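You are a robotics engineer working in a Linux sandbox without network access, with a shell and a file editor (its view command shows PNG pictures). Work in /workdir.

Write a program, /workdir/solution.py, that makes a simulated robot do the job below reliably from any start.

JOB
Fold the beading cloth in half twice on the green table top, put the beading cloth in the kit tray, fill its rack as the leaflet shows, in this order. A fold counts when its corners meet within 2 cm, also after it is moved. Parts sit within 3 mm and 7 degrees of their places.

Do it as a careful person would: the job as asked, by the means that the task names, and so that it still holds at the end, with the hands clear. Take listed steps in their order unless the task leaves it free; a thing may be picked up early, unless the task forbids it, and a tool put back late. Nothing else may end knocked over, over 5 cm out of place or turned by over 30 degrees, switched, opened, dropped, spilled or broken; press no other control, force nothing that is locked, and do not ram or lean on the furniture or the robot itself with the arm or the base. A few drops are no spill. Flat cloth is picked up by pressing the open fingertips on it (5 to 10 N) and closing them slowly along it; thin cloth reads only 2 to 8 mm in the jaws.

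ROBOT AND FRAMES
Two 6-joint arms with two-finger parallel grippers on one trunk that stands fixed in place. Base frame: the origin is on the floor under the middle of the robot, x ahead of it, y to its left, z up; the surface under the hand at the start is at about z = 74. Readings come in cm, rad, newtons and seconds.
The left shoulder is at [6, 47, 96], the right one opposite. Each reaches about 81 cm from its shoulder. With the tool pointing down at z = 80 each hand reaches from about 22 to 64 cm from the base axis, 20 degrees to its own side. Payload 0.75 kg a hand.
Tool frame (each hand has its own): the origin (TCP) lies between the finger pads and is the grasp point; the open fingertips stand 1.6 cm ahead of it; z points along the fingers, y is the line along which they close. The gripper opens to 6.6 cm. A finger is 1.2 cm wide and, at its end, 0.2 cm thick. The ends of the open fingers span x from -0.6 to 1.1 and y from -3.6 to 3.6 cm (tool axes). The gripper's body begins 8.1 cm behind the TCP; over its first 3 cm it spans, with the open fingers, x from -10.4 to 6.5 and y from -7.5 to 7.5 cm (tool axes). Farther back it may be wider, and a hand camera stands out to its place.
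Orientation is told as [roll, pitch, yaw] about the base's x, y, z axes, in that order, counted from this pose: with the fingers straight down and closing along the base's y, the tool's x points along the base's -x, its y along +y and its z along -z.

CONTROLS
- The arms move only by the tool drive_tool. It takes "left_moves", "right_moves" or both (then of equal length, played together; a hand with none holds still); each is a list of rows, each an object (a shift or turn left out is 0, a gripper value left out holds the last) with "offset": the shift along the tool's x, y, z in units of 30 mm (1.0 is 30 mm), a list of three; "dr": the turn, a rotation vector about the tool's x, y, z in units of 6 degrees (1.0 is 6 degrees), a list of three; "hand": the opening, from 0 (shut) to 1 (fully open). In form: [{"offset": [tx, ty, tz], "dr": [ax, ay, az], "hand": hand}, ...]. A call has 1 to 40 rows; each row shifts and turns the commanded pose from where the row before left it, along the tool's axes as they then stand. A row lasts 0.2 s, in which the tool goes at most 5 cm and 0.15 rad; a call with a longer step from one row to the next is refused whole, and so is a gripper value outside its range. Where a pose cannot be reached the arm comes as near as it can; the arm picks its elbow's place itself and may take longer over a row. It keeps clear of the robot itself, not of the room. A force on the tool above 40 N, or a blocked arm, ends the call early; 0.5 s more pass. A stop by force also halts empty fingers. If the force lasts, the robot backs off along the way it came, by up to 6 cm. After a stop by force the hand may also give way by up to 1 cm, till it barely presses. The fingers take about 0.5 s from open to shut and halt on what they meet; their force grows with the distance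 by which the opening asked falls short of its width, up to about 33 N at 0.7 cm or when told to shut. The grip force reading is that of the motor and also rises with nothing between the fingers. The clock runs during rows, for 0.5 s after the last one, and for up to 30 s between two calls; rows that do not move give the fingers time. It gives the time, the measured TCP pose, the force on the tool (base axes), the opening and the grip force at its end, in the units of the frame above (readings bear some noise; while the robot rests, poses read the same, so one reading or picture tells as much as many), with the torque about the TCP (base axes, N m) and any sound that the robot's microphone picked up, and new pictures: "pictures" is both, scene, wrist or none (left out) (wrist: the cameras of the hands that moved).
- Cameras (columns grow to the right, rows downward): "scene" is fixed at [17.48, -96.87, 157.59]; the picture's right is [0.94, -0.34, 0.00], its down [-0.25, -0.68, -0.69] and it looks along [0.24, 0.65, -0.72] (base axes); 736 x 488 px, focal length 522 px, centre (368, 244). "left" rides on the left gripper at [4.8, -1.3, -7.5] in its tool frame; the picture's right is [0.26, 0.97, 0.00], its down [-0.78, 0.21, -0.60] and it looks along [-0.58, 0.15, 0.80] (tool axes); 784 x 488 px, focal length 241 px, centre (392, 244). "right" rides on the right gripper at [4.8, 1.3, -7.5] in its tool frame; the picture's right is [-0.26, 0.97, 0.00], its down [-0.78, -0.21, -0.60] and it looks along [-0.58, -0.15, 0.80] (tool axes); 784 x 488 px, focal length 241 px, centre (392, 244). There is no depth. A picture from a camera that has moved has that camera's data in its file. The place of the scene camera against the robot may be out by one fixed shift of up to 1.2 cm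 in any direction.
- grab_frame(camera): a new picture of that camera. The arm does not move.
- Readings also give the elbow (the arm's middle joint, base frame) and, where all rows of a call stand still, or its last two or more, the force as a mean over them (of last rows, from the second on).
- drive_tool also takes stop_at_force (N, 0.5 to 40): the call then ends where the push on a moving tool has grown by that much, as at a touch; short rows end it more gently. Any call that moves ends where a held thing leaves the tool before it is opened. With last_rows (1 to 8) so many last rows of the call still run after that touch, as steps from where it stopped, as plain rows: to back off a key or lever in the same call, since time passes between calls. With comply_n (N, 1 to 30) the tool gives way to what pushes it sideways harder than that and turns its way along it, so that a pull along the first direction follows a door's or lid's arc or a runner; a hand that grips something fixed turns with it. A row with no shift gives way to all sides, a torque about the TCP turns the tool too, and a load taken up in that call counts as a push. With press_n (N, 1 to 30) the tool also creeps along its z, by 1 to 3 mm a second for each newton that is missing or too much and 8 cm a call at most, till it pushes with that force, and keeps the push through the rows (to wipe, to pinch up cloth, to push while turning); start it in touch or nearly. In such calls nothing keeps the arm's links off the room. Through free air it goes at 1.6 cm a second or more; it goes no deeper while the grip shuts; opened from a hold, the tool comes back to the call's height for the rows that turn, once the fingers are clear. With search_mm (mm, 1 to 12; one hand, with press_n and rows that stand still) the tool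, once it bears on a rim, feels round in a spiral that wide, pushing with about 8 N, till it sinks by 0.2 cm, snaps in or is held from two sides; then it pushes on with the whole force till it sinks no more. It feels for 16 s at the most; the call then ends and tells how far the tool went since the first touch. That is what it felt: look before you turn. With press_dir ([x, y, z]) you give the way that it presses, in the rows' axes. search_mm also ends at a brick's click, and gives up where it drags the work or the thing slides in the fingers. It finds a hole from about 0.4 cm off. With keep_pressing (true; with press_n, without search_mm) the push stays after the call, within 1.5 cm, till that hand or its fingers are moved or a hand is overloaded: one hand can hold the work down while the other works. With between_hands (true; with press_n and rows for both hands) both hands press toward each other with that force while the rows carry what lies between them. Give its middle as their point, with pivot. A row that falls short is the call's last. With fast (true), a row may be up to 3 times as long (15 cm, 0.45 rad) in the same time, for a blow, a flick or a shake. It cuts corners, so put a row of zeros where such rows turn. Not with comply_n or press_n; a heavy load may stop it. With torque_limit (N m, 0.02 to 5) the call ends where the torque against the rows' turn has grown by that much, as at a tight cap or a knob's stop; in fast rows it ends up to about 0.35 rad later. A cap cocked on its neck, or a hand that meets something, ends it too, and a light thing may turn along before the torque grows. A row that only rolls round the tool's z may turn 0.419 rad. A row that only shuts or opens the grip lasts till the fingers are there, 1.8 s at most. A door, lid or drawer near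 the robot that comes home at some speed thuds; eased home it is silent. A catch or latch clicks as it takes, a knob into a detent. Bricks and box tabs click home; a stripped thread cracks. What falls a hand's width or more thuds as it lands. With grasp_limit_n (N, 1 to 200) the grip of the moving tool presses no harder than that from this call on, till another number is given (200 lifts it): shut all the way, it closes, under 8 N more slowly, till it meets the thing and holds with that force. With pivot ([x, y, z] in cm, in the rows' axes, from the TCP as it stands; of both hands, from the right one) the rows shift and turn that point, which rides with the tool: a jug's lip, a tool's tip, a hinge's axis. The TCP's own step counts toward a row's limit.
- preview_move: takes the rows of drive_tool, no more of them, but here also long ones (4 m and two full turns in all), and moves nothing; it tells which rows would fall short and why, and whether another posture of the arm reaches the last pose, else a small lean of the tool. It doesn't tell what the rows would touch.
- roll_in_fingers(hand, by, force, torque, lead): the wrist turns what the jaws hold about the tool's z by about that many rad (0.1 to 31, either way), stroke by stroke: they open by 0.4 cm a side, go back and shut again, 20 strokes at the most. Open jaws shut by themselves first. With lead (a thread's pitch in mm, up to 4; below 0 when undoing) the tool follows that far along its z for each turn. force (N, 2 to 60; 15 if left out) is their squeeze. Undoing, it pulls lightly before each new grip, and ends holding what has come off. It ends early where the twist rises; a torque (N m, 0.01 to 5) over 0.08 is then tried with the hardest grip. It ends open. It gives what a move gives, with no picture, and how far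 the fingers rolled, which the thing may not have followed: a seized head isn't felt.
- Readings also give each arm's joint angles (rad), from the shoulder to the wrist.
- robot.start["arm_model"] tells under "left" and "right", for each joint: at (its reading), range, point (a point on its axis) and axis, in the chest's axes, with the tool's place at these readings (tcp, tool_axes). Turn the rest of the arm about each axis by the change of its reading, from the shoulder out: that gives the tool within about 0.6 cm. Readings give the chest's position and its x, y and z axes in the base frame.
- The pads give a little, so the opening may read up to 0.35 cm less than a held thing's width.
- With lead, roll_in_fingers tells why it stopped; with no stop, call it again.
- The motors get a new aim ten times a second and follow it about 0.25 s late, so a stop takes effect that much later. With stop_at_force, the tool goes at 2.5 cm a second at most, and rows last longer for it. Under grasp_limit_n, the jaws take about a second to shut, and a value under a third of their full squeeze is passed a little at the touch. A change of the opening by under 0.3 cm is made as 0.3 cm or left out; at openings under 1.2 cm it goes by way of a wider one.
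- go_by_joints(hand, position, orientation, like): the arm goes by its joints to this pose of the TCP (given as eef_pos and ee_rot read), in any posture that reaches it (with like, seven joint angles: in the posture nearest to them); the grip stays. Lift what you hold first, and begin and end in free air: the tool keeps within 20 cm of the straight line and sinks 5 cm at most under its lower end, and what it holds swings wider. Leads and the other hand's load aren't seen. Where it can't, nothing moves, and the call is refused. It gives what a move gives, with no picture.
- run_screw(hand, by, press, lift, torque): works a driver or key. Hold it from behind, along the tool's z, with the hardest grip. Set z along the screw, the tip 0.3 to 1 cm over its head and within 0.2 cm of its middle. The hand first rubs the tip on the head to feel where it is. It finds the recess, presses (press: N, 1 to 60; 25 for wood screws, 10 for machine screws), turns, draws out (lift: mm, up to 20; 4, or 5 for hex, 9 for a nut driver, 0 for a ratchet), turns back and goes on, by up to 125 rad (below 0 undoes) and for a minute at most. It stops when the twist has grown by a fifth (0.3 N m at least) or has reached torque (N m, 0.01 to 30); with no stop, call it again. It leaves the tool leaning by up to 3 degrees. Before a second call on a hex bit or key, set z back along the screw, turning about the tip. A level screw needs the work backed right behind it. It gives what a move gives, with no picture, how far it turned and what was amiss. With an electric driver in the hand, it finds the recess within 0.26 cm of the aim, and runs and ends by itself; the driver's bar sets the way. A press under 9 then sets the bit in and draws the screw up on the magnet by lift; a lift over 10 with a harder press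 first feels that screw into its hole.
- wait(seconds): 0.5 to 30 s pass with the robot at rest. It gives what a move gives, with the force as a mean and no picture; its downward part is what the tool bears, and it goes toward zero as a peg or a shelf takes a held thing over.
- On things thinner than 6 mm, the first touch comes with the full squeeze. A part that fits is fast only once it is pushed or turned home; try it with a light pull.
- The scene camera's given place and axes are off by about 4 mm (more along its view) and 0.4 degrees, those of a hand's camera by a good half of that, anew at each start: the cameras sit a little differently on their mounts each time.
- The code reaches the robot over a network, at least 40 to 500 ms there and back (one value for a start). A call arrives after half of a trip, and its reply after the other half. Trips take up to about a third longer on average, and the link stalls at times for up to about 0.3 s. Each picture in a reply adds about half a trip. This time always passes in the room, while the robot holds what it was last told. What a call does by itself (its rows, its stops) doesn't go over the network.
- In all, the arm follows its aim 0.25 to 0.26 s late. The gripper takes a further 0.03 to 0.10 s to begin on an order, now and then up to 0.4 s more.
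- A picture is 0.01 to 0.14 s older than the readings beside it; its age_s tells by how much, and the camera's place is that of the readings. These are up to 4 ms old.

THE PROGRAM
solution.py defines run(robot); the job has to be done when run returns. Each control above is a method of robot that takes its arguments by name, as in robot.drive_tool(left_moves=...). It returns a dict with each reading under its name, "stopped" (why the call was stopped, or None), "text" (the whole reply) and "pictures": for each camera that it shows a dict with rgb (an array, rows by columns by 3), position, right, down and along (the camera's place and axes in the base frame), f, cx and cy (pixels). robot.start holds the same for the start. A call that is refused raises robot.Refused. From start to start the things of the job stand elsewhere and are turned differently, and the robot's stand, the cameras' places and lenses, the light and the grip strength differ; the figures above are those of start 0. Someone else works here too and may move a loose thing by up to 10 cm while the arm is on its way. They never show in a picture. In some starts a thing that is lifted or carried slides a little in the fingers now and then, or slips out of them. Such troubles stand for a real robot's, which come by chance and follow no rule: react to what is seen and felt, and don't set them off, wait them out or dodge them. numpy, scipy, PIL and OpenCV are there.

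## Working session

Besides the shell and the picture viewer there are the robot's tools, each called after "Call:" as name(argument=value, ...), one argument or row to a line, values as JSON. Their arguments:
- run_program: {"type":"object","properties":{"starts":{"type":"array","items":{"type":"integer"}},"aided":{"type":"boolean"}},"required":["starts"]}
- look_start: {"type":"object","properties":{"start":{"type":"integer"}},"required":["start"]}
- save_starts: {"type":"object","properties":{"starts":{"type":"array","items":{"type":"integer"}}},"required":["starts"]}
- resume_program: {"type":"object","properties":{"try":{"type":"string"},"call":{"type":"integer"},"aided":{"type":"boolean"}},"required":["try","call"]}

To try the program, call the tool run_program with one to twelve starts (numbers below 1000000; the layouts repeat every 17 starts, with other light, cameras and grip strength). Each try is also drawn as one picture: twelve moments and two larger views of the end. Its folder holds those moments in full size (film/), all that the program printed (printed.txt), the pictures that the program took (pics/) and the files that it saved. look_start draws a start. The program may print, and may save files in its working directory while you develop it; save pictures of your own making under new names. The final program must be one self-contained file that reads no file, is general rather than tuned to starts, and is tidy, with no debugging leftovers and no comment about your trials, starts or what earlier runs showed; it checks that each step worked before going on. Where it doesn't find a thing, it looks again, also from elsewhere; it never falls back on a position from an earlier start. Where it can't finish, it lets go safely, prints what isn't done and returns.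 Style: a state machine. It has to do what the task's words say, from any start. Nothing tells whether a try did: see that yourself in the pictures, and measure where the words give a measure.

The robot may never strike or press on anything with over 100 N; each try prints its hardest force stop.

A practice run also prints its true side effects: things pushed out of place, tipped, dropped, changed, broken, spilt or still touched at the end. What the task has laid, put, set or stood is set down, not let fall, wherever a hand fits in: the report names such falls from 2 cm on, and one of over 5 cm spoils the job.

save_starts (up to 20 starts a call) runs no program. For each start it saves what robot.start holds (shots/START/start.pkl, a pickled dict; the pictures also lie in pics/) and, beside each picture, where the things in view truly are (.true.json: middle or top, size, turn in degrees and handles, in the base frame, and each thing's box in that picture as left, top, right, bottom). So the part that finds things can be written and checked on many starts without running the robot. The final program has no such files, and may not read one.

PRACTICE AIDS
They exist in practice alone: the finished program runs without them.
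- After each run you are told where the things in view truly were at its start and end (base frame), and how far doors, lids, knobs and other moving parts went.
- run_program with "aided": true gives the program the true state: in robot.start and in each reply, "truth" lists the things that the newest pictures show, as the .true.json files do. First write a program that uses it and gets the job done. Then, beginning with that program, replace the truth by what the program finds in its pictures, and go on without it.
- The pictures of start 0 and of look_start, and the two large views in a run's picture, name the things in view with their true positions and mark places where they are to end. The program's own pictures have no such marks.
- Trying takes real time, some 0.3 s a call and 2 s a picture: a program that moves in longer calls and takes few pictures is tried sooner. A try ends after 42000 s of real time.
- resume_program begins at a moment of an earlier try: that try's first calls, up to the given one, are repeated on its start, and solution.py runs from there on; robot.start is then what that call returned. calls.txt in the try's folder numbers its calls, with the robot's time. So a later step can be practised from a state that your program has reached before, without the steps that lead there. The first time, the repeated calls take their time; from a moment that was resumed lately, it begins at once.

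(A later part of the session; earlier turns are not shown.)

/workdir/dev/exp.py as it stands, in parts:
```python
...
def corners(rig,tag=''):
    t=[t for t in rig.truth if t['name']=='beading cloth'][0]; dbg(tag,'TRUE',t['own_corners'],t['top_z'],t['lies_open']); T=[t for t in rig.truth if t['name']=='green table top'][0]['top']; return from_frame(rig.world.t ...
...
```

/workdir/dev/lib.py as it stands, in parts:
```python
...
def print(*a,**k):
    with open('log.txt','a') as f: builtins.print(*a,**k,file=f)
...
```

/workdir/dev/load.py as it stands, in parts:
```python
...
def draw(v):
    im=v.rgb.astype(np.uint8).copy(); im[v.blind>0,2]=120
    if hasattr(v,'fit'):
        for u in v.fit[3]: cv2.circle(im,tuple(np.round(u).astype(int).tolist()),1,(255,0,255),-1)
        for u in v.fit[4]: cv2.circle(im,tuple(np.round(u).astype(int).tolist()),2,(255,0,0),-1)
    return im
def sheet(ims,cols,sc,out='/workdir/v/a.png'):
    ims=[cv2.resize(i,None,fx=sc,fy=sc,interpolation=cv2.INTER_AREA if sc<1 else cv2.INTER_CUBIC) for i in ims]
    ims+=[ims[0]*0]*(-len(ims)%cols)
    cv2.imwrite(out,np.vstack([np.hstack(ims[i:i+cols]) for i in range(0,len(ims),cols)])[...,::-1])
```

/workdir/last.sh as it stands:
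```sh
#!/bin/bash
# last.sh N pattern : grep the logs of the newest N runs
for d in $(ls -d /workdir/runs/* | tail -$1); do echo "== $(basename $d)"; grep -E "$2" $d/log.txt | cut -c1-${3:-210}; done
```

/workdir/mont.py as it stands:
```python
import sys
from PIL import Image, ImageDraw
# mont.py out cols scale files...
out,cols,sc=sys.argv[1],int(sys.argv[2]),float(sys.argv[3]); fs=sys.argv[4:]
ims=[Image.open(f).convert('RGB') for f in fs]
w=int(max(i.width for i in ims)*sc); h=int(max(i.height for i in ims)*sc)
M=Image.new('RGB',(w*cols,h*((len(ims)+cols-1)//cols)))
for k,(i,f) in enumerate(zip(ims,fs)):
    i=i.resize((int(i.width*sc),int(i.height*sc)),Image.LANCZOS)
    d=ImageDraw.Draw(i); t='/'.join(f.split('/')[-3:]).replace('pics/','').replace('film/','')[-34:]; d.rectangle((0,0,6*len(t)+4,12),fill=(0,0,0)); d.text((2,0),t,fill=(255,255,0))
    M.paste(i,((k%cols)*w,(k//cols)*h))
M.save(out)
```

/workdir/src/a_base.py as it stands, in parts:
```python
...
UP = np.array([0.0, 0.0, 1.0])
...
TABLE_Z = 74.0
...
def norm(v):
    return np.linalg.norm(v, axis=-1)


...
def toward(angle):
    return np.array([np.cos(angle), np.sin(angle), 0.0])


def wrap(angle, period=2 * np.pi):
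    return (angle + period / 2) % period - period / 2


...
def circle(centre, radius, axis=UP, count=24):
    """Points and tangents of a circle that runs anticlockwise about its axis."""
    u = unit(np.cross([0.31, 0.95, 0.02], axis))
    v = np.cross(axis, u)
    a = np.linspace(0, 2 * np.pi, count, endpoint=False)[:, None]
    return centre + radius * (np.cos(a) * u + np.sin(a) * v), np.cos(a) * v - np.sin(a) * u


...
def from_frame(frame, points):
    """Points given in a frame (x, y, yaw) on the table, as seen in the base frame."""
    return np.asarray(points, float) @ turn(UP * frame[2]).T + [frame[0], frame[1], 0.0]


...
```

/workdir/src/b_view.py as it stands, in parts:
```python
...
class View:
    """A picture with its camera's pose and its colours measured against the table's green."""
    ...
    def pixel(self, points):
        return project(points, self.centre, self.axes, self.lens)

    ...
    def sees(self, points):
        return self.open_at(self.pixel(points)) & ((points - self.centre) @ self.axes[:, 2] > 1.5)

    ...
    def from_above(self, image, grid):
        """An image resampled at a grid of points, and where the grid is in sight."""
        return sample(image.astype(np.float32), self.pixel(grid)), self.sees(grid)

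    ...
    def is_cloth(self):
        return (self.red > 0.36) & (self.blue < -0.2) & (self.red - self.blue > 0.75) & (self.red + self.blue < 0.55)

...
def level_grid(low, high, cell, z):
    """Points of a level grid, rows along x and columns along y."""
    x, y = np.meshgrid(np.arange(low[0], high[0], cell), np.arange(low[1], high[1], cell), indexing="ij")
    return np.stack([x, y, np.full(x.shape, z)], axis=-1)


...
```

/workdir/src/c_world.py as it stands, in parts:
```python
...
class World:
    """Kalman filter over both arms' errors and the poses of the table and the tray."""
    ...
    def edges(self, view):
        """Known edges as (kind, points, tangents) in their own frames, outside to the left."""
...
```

Call:
run_program(
  starts=[0,17,1,3],
  aided=true,
)

```text
start 0: the program crashed; ended at 26 s after 13 calls; force stops 0; side effects: beading cloth is still touched; picture: runs/012_start0/film.png
truly, at the start (base frame, cm): beading cloth middle [44.0, -3.5, 74.1], its own corners [[25.8, 11.6, 74.1], [28.9, -20.6, 74.1], [61.1, -18.0, 74.1], [58.0, 14.2, 74.1]], 100% lying open; green table top top [54.5, -2.0, 74.0], turned -90.0 degrees; kit tray top [50.0, -35.5, 74.5], turned -90.0 degrees; sample tube middle [43.9, 29.5, 77.2], turned -24.0 degrees; sample tube middle [60.3, 28.6, 77.2], turned 61.0 degrees; sample tube middle [33.1, 22.4, 77.2], turned 148.0 degrees; needle case middle [43.4, 19.3, 77.2], turned -96.0 degrees; thread bobbin middle [27.0, 18.9, 75.1], turned 99.0 degrees; thread bobbin middle [48.9, 23.3, 75.1], turned 152.0 degrees; beeswax cake middle [55.8, 21.7, 75.7], turned -166.0 degrees; kit tray middle [46.0, -35.5, 77.5], turned -90.0 degrees
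truly, at the end (base frame, cm): beading cloth middle [44.2, -3.6, 74.1], its own corners [[28.1, 11.8, 74.1], [31.3, -20.5, 74.1], [59.4, -18.3, 74.1], [56.1, 13.9, 74.1]], 91% lying open; kit tray top [50.0, -35.5, 74.5], turned -90.0 degrees; sample tube middle [43.9, 29.5, 77.2], turned -24.0 degrees; sample tube middle [60.3, 28.6, 77.2], turned 61.0 degrees; thread bobbin middle [48.9, 23.3, 75.1], turned 152.0 degrees; beeswax cake middle [55.8, 21.7, 75.7], turned -166.0 degrees; kit tray middle [46.0, -35.5, 77.5], turned -90.0 degrees; leaflet middle [74.0, -37.3, 87.3], turned -91.0 degrees
Traceback (most recent call last):
  File "solution.py", line 702, in run
    snap(rig,'pinched')
    ~~~~^^^^^^^^^^^^^^^
  File "solution.py", line 662, in snap
    rig.drive({h:[{}] for h in sides},pictures='both'); return corners(rig,tag)
                                                               ~~~~~~~^^^^^^^^^
  File "solution.py", line 660, in corners
    t=[t for t in rig.truth if t['name']=='beading cloth'][0]; dbg(tag,'TRUE',t['own_corners'],t['top_z'],t['lies_open']); T=[t for t in rig.truth if t['name']=='green table top'][0]['top']; return from_frame(rig.world.tray,into_frame((T[0]-24.5,T[1]-33.5,0),t['own_corners']))
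                                                                                                                             ~~~~~~~~~~~~~~~~~~~~~~~~~~~~~~~~~~~~~~~~~~~~~~~~~~~~~~^^^
IndexError: list index out of range

start 17: the program ran to its end; ended at 52 s after 21 calls; force stops 0; side effects: none; picture: runs/012_start17/film.png
truly, at the start (base frame, cm): beading cloth middle [44.0, -3.5, 74.1], its own corners [[25.8, 11.6, 74.1], [28.9, -20.6, 74.1], [61.1, -18.0, 74.1], [58.0, 14.2, 74.1]], 100% lying open; green table top top [54.5, -2.0, 74.0], turned -90.0 degrees; kit tray top [50.0, -35.5, 74.5], turned -90.0 degrees; sample tube middle [43.9, 29.5, 77.2], turned -24.0 degrees; sample tube middle [60.3, 28.6, 77.2], turned 61.0 degrees; sample tube middle [33.1, 22.4, 77.2], turned 148.0 degrees; needle case middle [43.4, 19.3, 77.2], turned -96.0 degrees; thread bobbin middle [27.0, 18.9, 75.1], turned 99.0 degrees; thread bobbin middle [48.9, 23.3, 75.1], turned 152.0 degrees; beeswax cake middle [55.8, 21.7, 75.7], turned -166.0 degrees; kit tray middle [46.0, -35.5, 77.5], turned -90.0 degrees
truly, at the end (base frame, cm): beading cloth middle [38.6, -4.4, 74.2], its own corners [[31.4, 12.8, 74.1], [31.8, -19.5, 74.3], [32.0, -21.5, 74.1], [30.0, 10.8, 74.1]], 54% lying open; green table top top [54.5, -2.0, 74.0], turned -90.0 degrees; kit tray top [50.0, -35.5, 74.5], turned -90.0 degrees; sample tube middle [43.9, 29.5, 77.2], turned -24.0 degrees; sample tube middle [60.3, 28.6, 77.2], turned 61.0 degrees; sample tube middle [33.1, 22.4, 77.2], turned 148.0 degrees; needle case middle [43.4, 19.3, 77.2], turned -96.0 degrees; thread bobbin middle [27.0, 18.9, 75.1], turned 99.0 degrees; thread bobbin middle [48.9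, 23.3, 75.1], turned 152.0 degrees; beeswax cake middle [55.8, 21.7, 75.7], turned -166.0 degrees; kit tray middle [46.0, -35.5, 77.5], turned -90.0 degrees; leaflet middle [74.0, -37.3, 87.3], turned -91.0 degrees

start 1: the program ran to its end; ended at 43 s after 21 calls; force stops 0; side effects: none; picture: runs/012_start1/film.png
truly, at the start (base frame, cm): beading cloth middle [43.1, -0.8, 74.1], its own corners [[25.3, 14.8, 74.1], [27.6, -17.5, 74.1], [59.9, -15.7, 74.1], [57.5, 16.5, 74.1]], 100% lying open; green table top top [54.5, -2.0, 74.0], turned -90.0 degrees; kit tray top [50.0, -35.5, 74.5], turned -90.0 degrees; sample tube middle [45.4, 28.0, 77.2], turned -21.0 degrees; sample tube middle [46.6, 37.7, 77.2], turned -137.0 degrees; sample tube middle [60.1, 34.9, 77.2], turned 57.0 degrees; needle case middle [29.8, 27.4, 77.2], turned -75.0 degrees; thread bobbin middle [39.8, 34.6, 75.1], turned -140.0 degrees; thread bobbin middle [30.2, 40.5, 75.1], turned 169.0 degrees; beeswax cake middle [35.4, 22.7, 75.7], turned -44.0 degrees; kit tray middle [46.0, -35.5, 77.5], turned -90.0 degrees
truly, at the end (base frame, cm): beading cloth middle [37.5, -0.1, 74.2], its own corners [[30.6, 16.4, 74.1], [30.5, -15.9, 74.2], [34.2, -15.4, 74.1], [36.2, 15.8, 74.1]], 46% lying open; green table top top [54.5, -2.0, 74.0], turned -90.0 degrees; kit tray top [50.0, -35.5, 74.5], turned -90.0 degrees; sample tube middle [45.4, 28.0, 77.2], turned -21.0 degrees; sample tube middle [46.6, 37.7, 77.2], turned -137.0 degrees; sample tube middle [60.1, 34.9, 77.2], turned 57.0 degrees; needle case middle [29.8, 27.4, 77.2], turned -75.0 degrees; thread bobbin middle [39.8, 34.6, 75.1], turned -140.0 degrees; thread bobbin middle [30.2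, 40.5, 75.1], turned 169.0 degrees; beeswax cake middle [35.4, 22.7, 75.7], turned -44.0 degrees; kit tray middle [46.0, -35.5, 77.5], turned -90.0 degrees; leaflet middle [74.1, -39.2, 87.3], turned -89.0 degrees

start 3: the program ran to its end; ended at 42 s after 20 calls; force stops 0; side effects: none; picture: runs/012_start3/film.png
truly, at the start (base frame, cm): beading cloth middle [45.4, -3.2, 74.1], its own corners [[26.7, 11.4, 74.1], [30.9, -20.7, 74.1], [63.0, -17.2, 74.1], [58.8, 14.9, 74.1]], 100% lying open; green table top top [54.5, -2.0, 74.0], turned -90.0 degrees; kit tray top [50.0, -35.5, 74.5], turned -90.0 degrees; sample tube middle [42.2, 32.1, 77.2], turned 40.0 degrees; sample tube middle [35.0, 19.2, 77.2], turned -174.0 degrees; sample tube middle [40.8, 19.1, 77.2], turned 44.0 degrees; needle case middle [33.6, 35.0, 77.2], turned -117.0 degrees; thread bobbin middle [35.0, 44.6, 75.1], turned 138.0 degrees; thread bobbin middle [48.4, 41.5, 75.1], turned -67.0 degrees; beeswax cake middle [30.6, 26.5, 75.7], turned -24.0 degrees; kit tray middle [46.0, -35.5, 77.5], turned -90.0 degrees
truly, at the end (base frame, cm): beading cloth middle [40.0, -3.3, 74.3], its own corners [[33.4, 14.3, 74.1], [32.4, -18.0, 74.1], [34.6, -20.6, 74.1], [30.9, 11.5, 74.1]], 53% lying open; green table top top [54.5, -2.0, 74.0], turned -90.0 degrees; kit tray top [50.0, -35.5, 74.5], turned -90.0 degrees; sample tube middle [42.2, 32.1, 77.2], turned 40.0 degrees; sample tube middle [35.0, 19.2, 77.2], turned -174.0 degrees; sample tube middle [40.8, 19.1, 77.2], turned 44.0 degrees; needle case middle [33.6, 35.0, 77.2], turned -117.0 degrees; thread bobbin middle [35.0, 44.6, 75.1], turned 138.0 degrees; thread bobbin middle [48.4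, 41.5, 75.1], turned -67.0 degrees; beeswax cake middle [30.6, 26.5, 75.7], turned -24.0 degrees; kit tray middle [46.0, -35.5, 77.5], turned -90.0 degrees; leaflet middle [74.9, -37.8, 87.3], turned -90.0 degrees
```

```bash
cd /workdir; ./last.sh 4 'VARIANT|TRUE|PAIRS|press' 180; python3 mont.py v/a.png 4 0.58 $(for d in $(ls -d runs/* | tail -4); do ls $d/pics/*right.png | tail -4; done);  for d in $(ls -d runs/* | tail -4); do grep ' w' $d/log.txt | tail -1 | cut -c1-30; done
```

```text
== 012_start0
VARIANT 3 {'op': 4.8}
 TRUE [[25.8, 11.6, 74.1], [28.9, -20.6, 74.1], [61.1, -18.0, 74.1], [58.0, 14.2, 74.1]] 74.3 1.0
  [8] t14.8 w45 n5 l [42.48 10.93 75.75] 0.41 F13.5 T0.43 o4.82 g0.1 press_n press_dir keep_pressing 
  [9] t16.6 w59 n5 r [ 44.82 -17.73  75.96] -0.42 F16.8 T-0.37 o4.83 g1.0 press_n press_dir keep_pressing 
  [10] t18.7 w76 n7 l [42.5  10.91 75.74] 0.24 F13.5 T0.36 o4.82 g0.4 press_n press_dir comply_n keep_pressing 
  [11] t20.8 w94 n7 r [ 44.83 -17.72  75.93] 0.19 F13.9 T0.00 o4.82 g0.2 press_n press_dir comply_n keep_pressing 
  [12] t24.2 w128 n14 l [42.46 10.7  75.76] -0.06 F10.8 T0.03 o0.38 g4.9 r [ 44.92 -17.7   75.94] 0.20 F11.1 T-0.14 o0.46 g3.2 press_n comply_n press_dir 
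pinched TRUE [[28.1, 11.8, 74.1], [31.3, -20.5, 74.1], [59.4, -18.3, 74.1], [56.1, 13.9, 74.1]] 75.7 0.91
== 012_start1
VARIANT 1 {'op': 4.8}
 TRUE [[25.3, 14.8, 74.1], [27.6, -17.5, 74.1], [59.9, -15.7, 74.1], [57.5, 16.5, 74.1]] 74.3 1.0
  [9] t16.0 w47 n5 l [40.68 13.49 75.69] 0.13 F14.6 T0.27 o4.81 g0.5 press_n press_dir keep_pressing 
  [10] t17.6 w61 n5 r [ 42.24 -14.93  75.78] -0.04 F14.1 T-0.28 o4.81 g0.3 press_n press_dir keep_pressing 
  [11] t19.6 w83 n7 l [40.72 13.42 75.66] 0.14 F13.7 T0.13 o4.81 g0.2 press_n press_dir comply_n keep_pressing 
  [12] t21.7 w105 n7 r [ 42.26 -14.91  75.78] -0.05 F13.0 T-0.14 o4.81 g0.0 press_n press_dir comply_n keep_pressing 
  [13] t25.1 w145 n14 l [40.76 13.18 75.72] 0.26 F10.9 T0.10 o0.89 g22.7 r [ 42.29 -14.81  75.78] -0.05 F12.0 T0.05 o0.38 g5.3 press_n comply_n press_dir 
pinched TRUE [[28.0, 15.0, 74.1], [30.2, -17.3, 74.1], [58.5, -15.5, 74.1], [55.3, 16.6, 74.1]] 75.6 0.91
hang TRUE [[27.6, 15.7, 75.8], [27.6, -16.5, 76.2], [31.5, -16.0, 74.1], [29.1, 16.1, 74.8]] 90.5 0.13
laid TRUE [[30.3, 15.9, 74.1], [30.3, -16.4, 74.1], [34.3, -15.9, 74.1], [35.6, 15.5, 74.1]] 76.2 0.43
up TRUE [[30.6, 16.4, 74.1], [30.5, -15.9, 74.2], [34.2, -15.4, 74.1], [36.2, 15.8, 74.1]] 75.6 0.46
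 PAIRS [ 5.6  3.7 32.3 31.3 32.  32.2]
== 012_start17
VARIANT 0 {'op': 6.5}
 TRUE [[25.8, 11.6, 74.1], [28.9, -20.6, 74.1], [61.1, -18.0, 74.1], [58.0, 14.2, 74.1]] 74.3 1.0
  [9] t19.2 w59 n5 l [41.61 10.76 75.81] 0.47 F10.4 T0.32 o6.53 g0.0 press_n press_dir keep_pressing 
  [10] t21.6 w82 n5 r [ 44.18 -17.72  75.75] -0.26 F14.2 T-0.36 o6.31 g1.3 press_n press_dir keep_pressing 
  [11] t23.9 w104 n7 l [41.65 10.7  75.78] -0.06 F13.1 T-0.01 o6.53 g0.0 press_n press_dir comply_n keep_pressing 
  [12] t26.2 w127 n7 r [ 44.17 -17.72  75.74] 0.00 F12.6 T-0.01 o6.29 g0.2 press_n press_dir comply_n keep_pressing 
  [13] t30.1 w170 n15 l [41.7  10.41 75.79] -0.25 F10.7 T-0.03 o0.52 g5.2 r [ 44.43 -17.68  75.76] 0.03 F11.3 T0.01 o0.33 g12.6 press_n comply_n press_dir 
pinched TRUE [[29.2, 11.3, 74.1], [32.9, -20.9, 74.1], [56.3, -19.4, 74.1], [55.7, 12.8, 74.1]] 76.9 0.82
hang TRUE [[29.1, 13.0, 77.7], [27.0, -18.9, 79.0], [27.9, -21.2, 78.4], [29.1, 10.8, 75.5]] 92.7 0.13
laid TRUE [[31.4, 12.8, 74.1], [32.0, -19.6, 74.3], [32.0, -21.5, 74.1], [30.0, 10.8, 74.1]] 78.9 0.49
up TRUE [[31.4, 12.8, 74.1], [31.8, -19.5, 74.3], [32.0, -21.5, 74.1], [30.0, 10.8, 74.1]] 76.3 0.54
 PAIRS [ 2.4  2.  32.3 32.4 34.3 30.4]
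== 012_start3
VARIANT 2 {'op': 6.5}
 TRUE [[26.7, 11.4, 74.1], [30.9, -20.7, 74.1], [63.0, -17.2, 74.1], [58.8, 14.9, 74.1]] 74.3 1.0
  [8] t14.4 w44 n5 l [41.91 11.29 75.92] 0.15 F13.6 T0.45 o6.32 g1.0 press_n press_dir keep_pressing 
  [9] t16.6 w64 n5 r [ 45.18 -17.16  75.62] -0.01 F13.9 T-0.48 o6.32 g1.2 press_n press_dir keep_pressing 
  [10] t18.6 w86 n7 l [41.94 11.26 75.93] -0.14 F13.7 T-0.08 o6.32 g0.4 press_n press_dir comply_n keep_pressing 
  [11] t20.6 w108 n7 r [ 45.25 -17.1   75.63] 0.17 F11.9 T0.06 o6.29 g0.0 press_n press_dir comply_n keep_pressing 
  [12] t24.3 w148 n15 l [42.04 10.99 75.94] -0.26 F12.3 T0.04 o0.31 g6.2 r [ 45.41 -17.03  75.64] 0.05 F11.3 T-0.17 o0.44 g8.5 press_n comply_n press_dir 
pinched TRUE [[31.3, 12.4, 74.1], [34.0, -19.6, 74.1], [60.2, -17.4, 74.1], [55.5, 14.6, 74.1]] 77.0 0.81
hang TRUE [[29.0, 15.0, 80.1], [27.1, -16.5, 76.4], [29.0, -20.0, 77.6], [27.9, 12.1, 75.9]] 91.9 0.14
laid TRUE [[33.6, 14.6, 74.1], [31.2, -17.5, 74.1], [34.6, -20.6, 74.1], [30.6, 11.5, 74.1]] 78.5 0.45
up TRUE [[33.4, 14.3, 74.1], [32.4, -18.0, 74.1], [34.6, -20.6, 74.1], [30.9, 11.5, 74.1]] 76.9 0.53
 PAIRS [ 3.8  3.4 32.3 32.3 34.9 29.5]
  [13] t25.1 w142 n1 l [42.46 
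  [21] t42.6 w298 n1 l [41.81 
  [21] t51.0 w376 n1 l [42.37 
  [20] t42.2 w302 n1 l [42.58 
```

View /workdir/v/a.png

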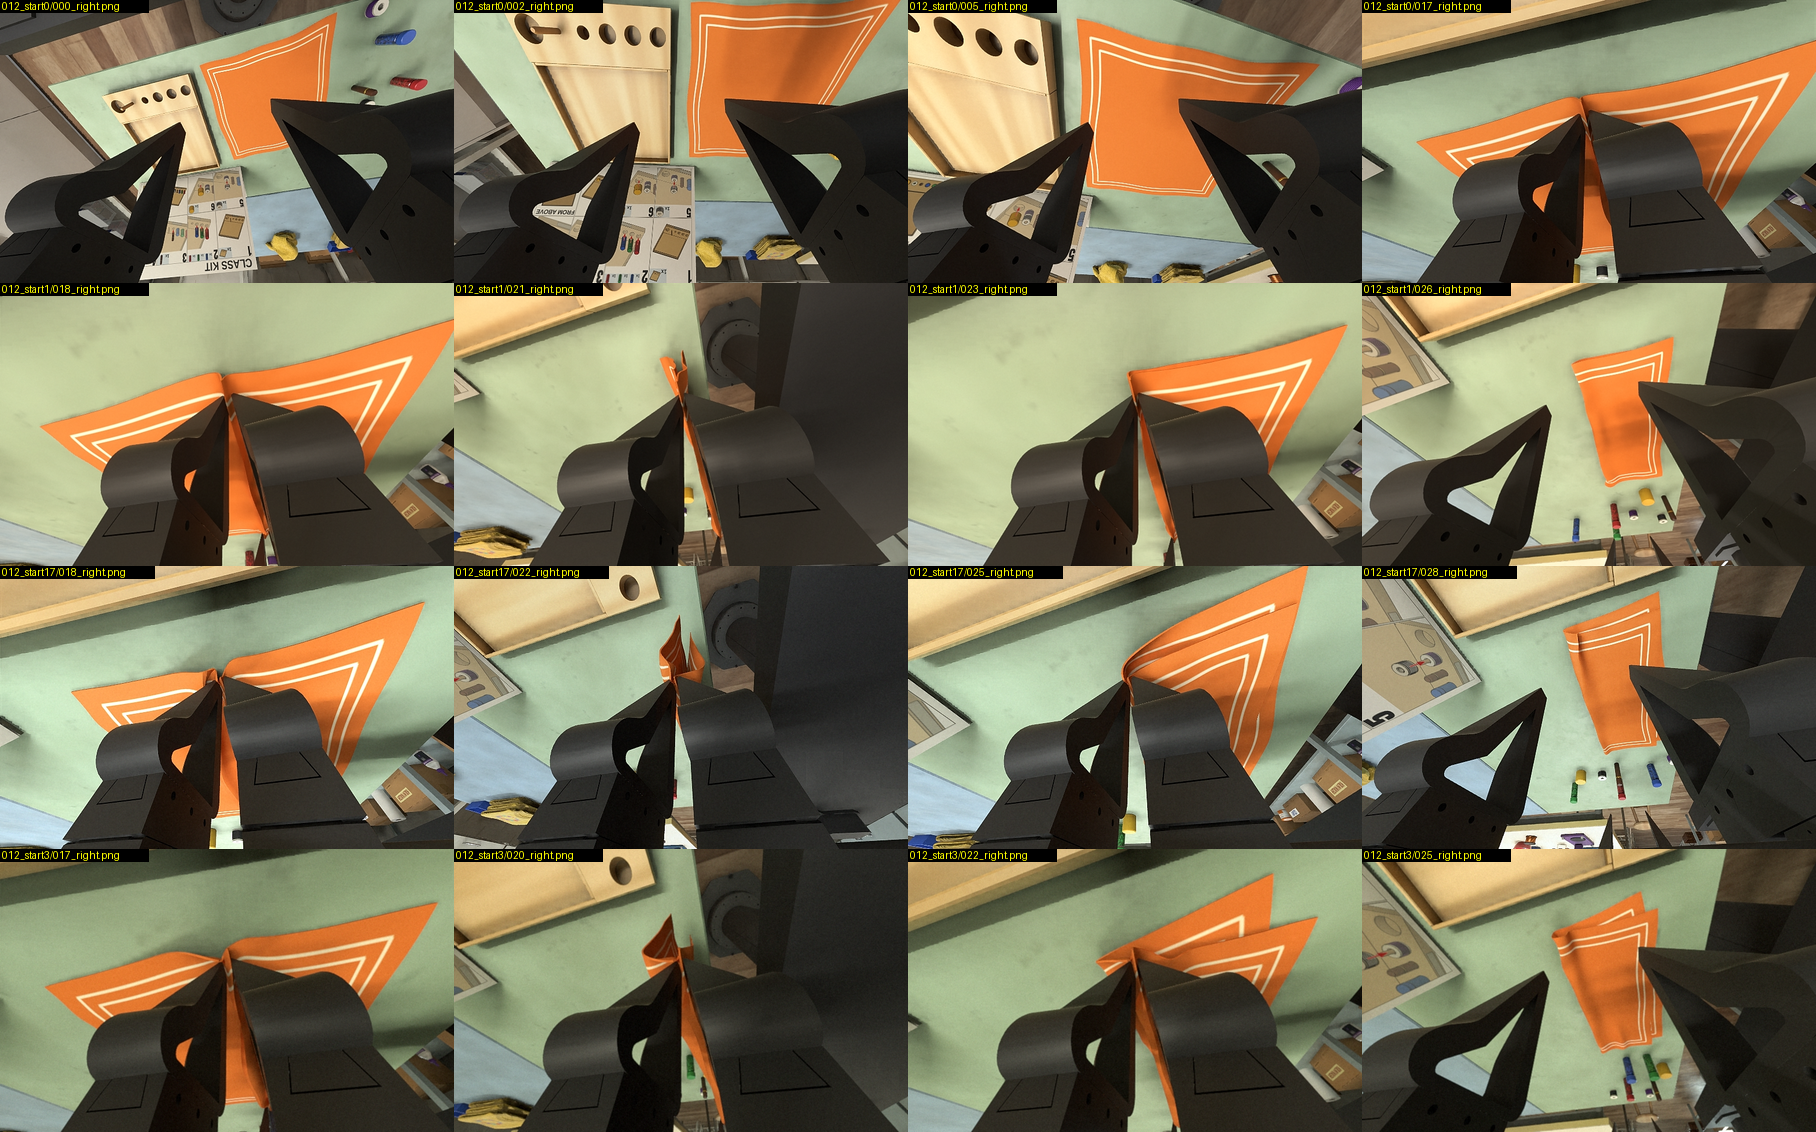

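```bash
cd /workdir
cat > src/e_cloth.py <<'E'

# -------------------------------------------------------------------- cloth

class Cloth:
    """The cloth's outline on a level surface, put together from some pictures.

    Its corners run near left, near right, far right, far left.
    """

    CELL = 0.15

    def __init__(self, views, centre, z=TABLE_Z + 0.1, span=42.0):
        grid = level_grid(centre[:2] - span, centre[:2] + span, self.CELL, z)
        orange, weight = np.zeros((2,) + grid.shape[:2], np.float32)
        for view in views:
            value, seen = view.from_above(view.is_cloth(), grid)
            dark, _ = view.from_above(view.rgb.max(axis=2) < 0.22 * view.level, grid)
            sharpness = seen * (dark < 0.1) * ((view.centre[2] - z) / norm(grid - view.centre) ** 2) ** 4
            orange += value * sharpness
            weight += sharpness
        mask = cv2.morphologyEx((orange > 0.5 * weight).astype(np.uint8), cv2.MORPH_CLOSE, np.ones((7, 7), np.uint8))
        mask = cv2.morphologyEx(mask, cv2.MORPH_OPEN, np.ones((3, 3), np.uint8))
        outlines = cv2.findContours(mask, cv2.RETR_EXTERNAL, cv2.CHAIN_APPROX_NONE)[0]
        outline = max(outlines, key=cv2.contourArea, default=np.zeros((1, 1, 2), np.int32))
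        self.area = cv2.contourArea(outline) * self.CELL ** 2
        j, i = outline[:, 0].T
        self.edge = grid[i, j]
        self.clear = cv2.erode((weight > 0).astype(np.uint8), np.ones((7, 7), np.uint8))[i, j] > 0
        self.mask, self.grid = mask, grid  #DBG
        yaw = wrap(-np.radians(cv2.minAreaRect(outline)[2]), np.pi / 2)
        self.ahead, self.left = toward(yaw), toward(yaw + np.pi / 2)
        found = [self.corner(a * self.ahead, b * self.left) for a, b in ((-1, 1), (-1, -1), (1, -1), (1, 1))]
        self.corners, self.sure = (np.array(column) for column in zip(*found))
        self.centre = self.corners.mean(axis=0)
        self.size = np.array([np.ptp(self.edge @ self.ahead), np.ptp(self.edge @ self.left)])

    def corner(self, a, b):
        """The corner between the edges that face a and b, and whether both are in plain sight there."""
        tip = self.edge[np.argmax(self.edge @ (a + b))]
        u, v = (self.edge - tip) @ a, (self.edge - tip) @ b
        lines = []
        for across, along in ((u, v), (v, u)):
            near = self.clear & (along < -0.5) & (along > -4.0) & (abs(across) < -0.6 * along)
            if near.sum() < 12:
                return tip, False
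            lines.append(np.polyfit(along[near], across[near], 1))
        shift = np.linalg.solve([[1.0, -lines[0][0]], [-lines[1][0], 1.0]], [lines[0][1], lines[1][1]])
        return (tip + shift[0] * a + shift[1] * b, True) if norm(shift) < 0.8 else (tip, False)

    def rim(self, through, direction):
        """Where the line through a point leaves the cloth in this direction."""
        off = abs((self.edge - through) @ np.cross(UP, direction))
        return through + direction * ((self.edge[off < off.min() + 1.0] - through) @ direction).max()
E
cat >> dev/load.py <<'E'
def loadview(f):
    d=pickle.load(open(f,'rb')); v=View(d['pic']); v.centre,v.axes,v.tool=d['centre'],d['axes'],d['tool']
    v.blind=np.unpackbits(d['blind'])[:v.blind.size].reshape(v.blind.shape); v.d=d; v.W=World(); v.W.__dict__.update(d['world']); return v
E
cat > t9.py <<'E'
exec(open('dev/load.py').read())
ims=[]
for r in ('012_start17','012_start1','012_start3'):
    V=[loadview(f) for f in sorted(glob.glob(f'runs/{r}/v00[24]*.pkl'))]
    t=[t for t in V[0].d['truth'] if t['name']=='beading cloth'][0]; c=np.array(t['own_corners']); W=V[-1].W
    print(r,W.table,W.tray)
    for vs in (V[:2],V[2:],V):
        t0=time.time(); C=Cloth(vs,W.table*[1,1,0]); print((C.corners-c)[:,:2].round(2).tolist(),C.sure,C.area,C.size,time.time()-t0)
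        im=cv2.cvtColor(C.mask*200,cv2.COLOR_GRAY2RGB); ims.append(im[::-1,::-1])
sheet(ims,5,0.5)
E
python3 t9.py
```

```text
012_start17 [54.47 -2.29 -0.01] [ 29.08 -35.49  -0.01]
[[1.07, 0.06], [-0.17, 0.18], [-0.44, 0.04], [2.17, -16.94]] [False  True  True False] 642.9375 [32.91 32.04] 0.18054628372192383
[[-0.04, 0.13], [-0.1, 0.15], [-0.33, 0.26], [-0.2, -0.4]] [ True  True False  True] 978.24375 [32.94 32.91] 0.14863371849060059
[[-0.04, 0.15], [-0.11, 0.18], [-0.4, 0.01], [-0.21, -0.65]] [ True  True  True  True] 996.9074999999999 [33.43 32.53] 0.3126828670501709
012_start1 [54.3  -2.27 -0.01] [ 28.29 -35.44  -0.01]
[[3.05, 0.18], [1.05, 0.23], [-0.6, -0.53], [-0.51, -0.66]] [False False  True  True] 758.7225 [32.1  33.15] 0.13398122787475586
[[-0.19, 0.11], [-0.44, -0.01], [-0.6, -0.35], [-0.25, -0.33]] [ True  True  True  True] 1008.9225 [33.29 32.81] 0.1292402744293213
[[-0.19, 0.11], [-0.44, 0.0], [-0.6, -0.43], [-0.38, -0.62]] [ True  True  True  True] 1012.55625 [33.42 32.89] 0.25600266456604004
012_start3 [54.46 -2.23 -0.01] [ 28.16 -35.24  -0.02]
[[1.21, -0.28], [-0.55, 0.43], [-0.79, -0.18], [-0.15, -0.9]] [False  True  True  True] 736.95375 [32.89 32.31] 0.13034725189208984
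[[0.02, 0.02], [-0.35, 0.27], [-0.49, 0.09], [-0.1, -0.56]] [ True  True  True  True] 969.885 [33.21 32.34] 0.1293933391571045
[[0.02, 0.02], [-0.35, 0.26], [-0.71, -0.1], [-0.23, -0.83]] [ True  True  True  True] 992.23875 [33.45 32.42] 0.2609279155731201
```

```bash
cd /workdir; head -12 runs/012_start1/log.txt | cut -c1-200; cat > t10.py <<'E'
exec(open('dev/load.py').read())
ims=[]
for r in ('012_start1','012_start3'):
    for f in ('v002_right','v004_right'):
        v=loadview(f'runs/{r}/{f}.pkl'); W=loadview(f'runs/{r}/v004_right.pkl').W; im=draw(v)
        for k,p,t in W.edges(v):
            q=from_frame(W.tray if k in('tray','hole') else W.table,p)
            for u in v.pixel(q[v.sees(q)]): cv2.circle(im,tuple(np.round(u).astype(int).tolist()),1,(255,0,255),-1)
        ims.append(im)
sheet(ims,2,1)
E
python3 t10.py
```

```text
VARIANT 1 {'op': 4.8}
     view left (89, 89, 97) 0 [ 0.48  0.54 -0.4 ] [ 5.16 -3.4   1.33]
     view right (118, 118, 143) 0 [0.01 0.03 0.03] [-1.56 -2.62 -1.45]
  [1] t2.6 w7 n6 l [38.   21.73 96.45] -0.13 F3.2 T-0.08 o6.59 g0.1 r [ 38.09 -21.75  95.98] 0.11 F1.5 T0.06 o6.59 g0.1 
  [2] t3.4 w10 n1 l [37.99 21.71 96.4 ] -0.13 F2.9 T-0.08 o6.59 g0.2 r [ 38.03 -21.8   95.86] 0.22 F0.9 T0.09 o6.59 g0.0 pictures 
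     view left (63, 63, 65) 0 [-0.02  0.    0.09] [0.05 0.13 0.04]
     view right (48, 48, 65) 0 [ 0.02 -0.1  -0.17] [-0.5  -0.1   0.66]
tray score (np.float32(2007.7379), array([ 28.29, -35.41,  -0.02]))
  [3] t5.9 w17 n4 l [33.88 12.17 88.33] 0.12 F0.3 T0.05 o6.59 g0.0 r [ 33.88 -12.34  88.17] 0.14 F1.0 T0.10 o6.59 g0.0 
  [4] t6.7 w20 n1 l [33.96 12.1  88.28] 0.23 F0.7 T0.08 o6.59 g0.1 r [ 33.95 -12.18  88.16] 0.26 F0.5 T0.06 o6.59 g0.2 pictures 
     view left (56, 56, 74) 0 [ 0.05  0.11 -0.01] [0.38 0.15 0.49]
     view right (71, 72, 84) 0 [-0.07 -0.03  0.04] [ 0.06 -0.17  0.46]
```

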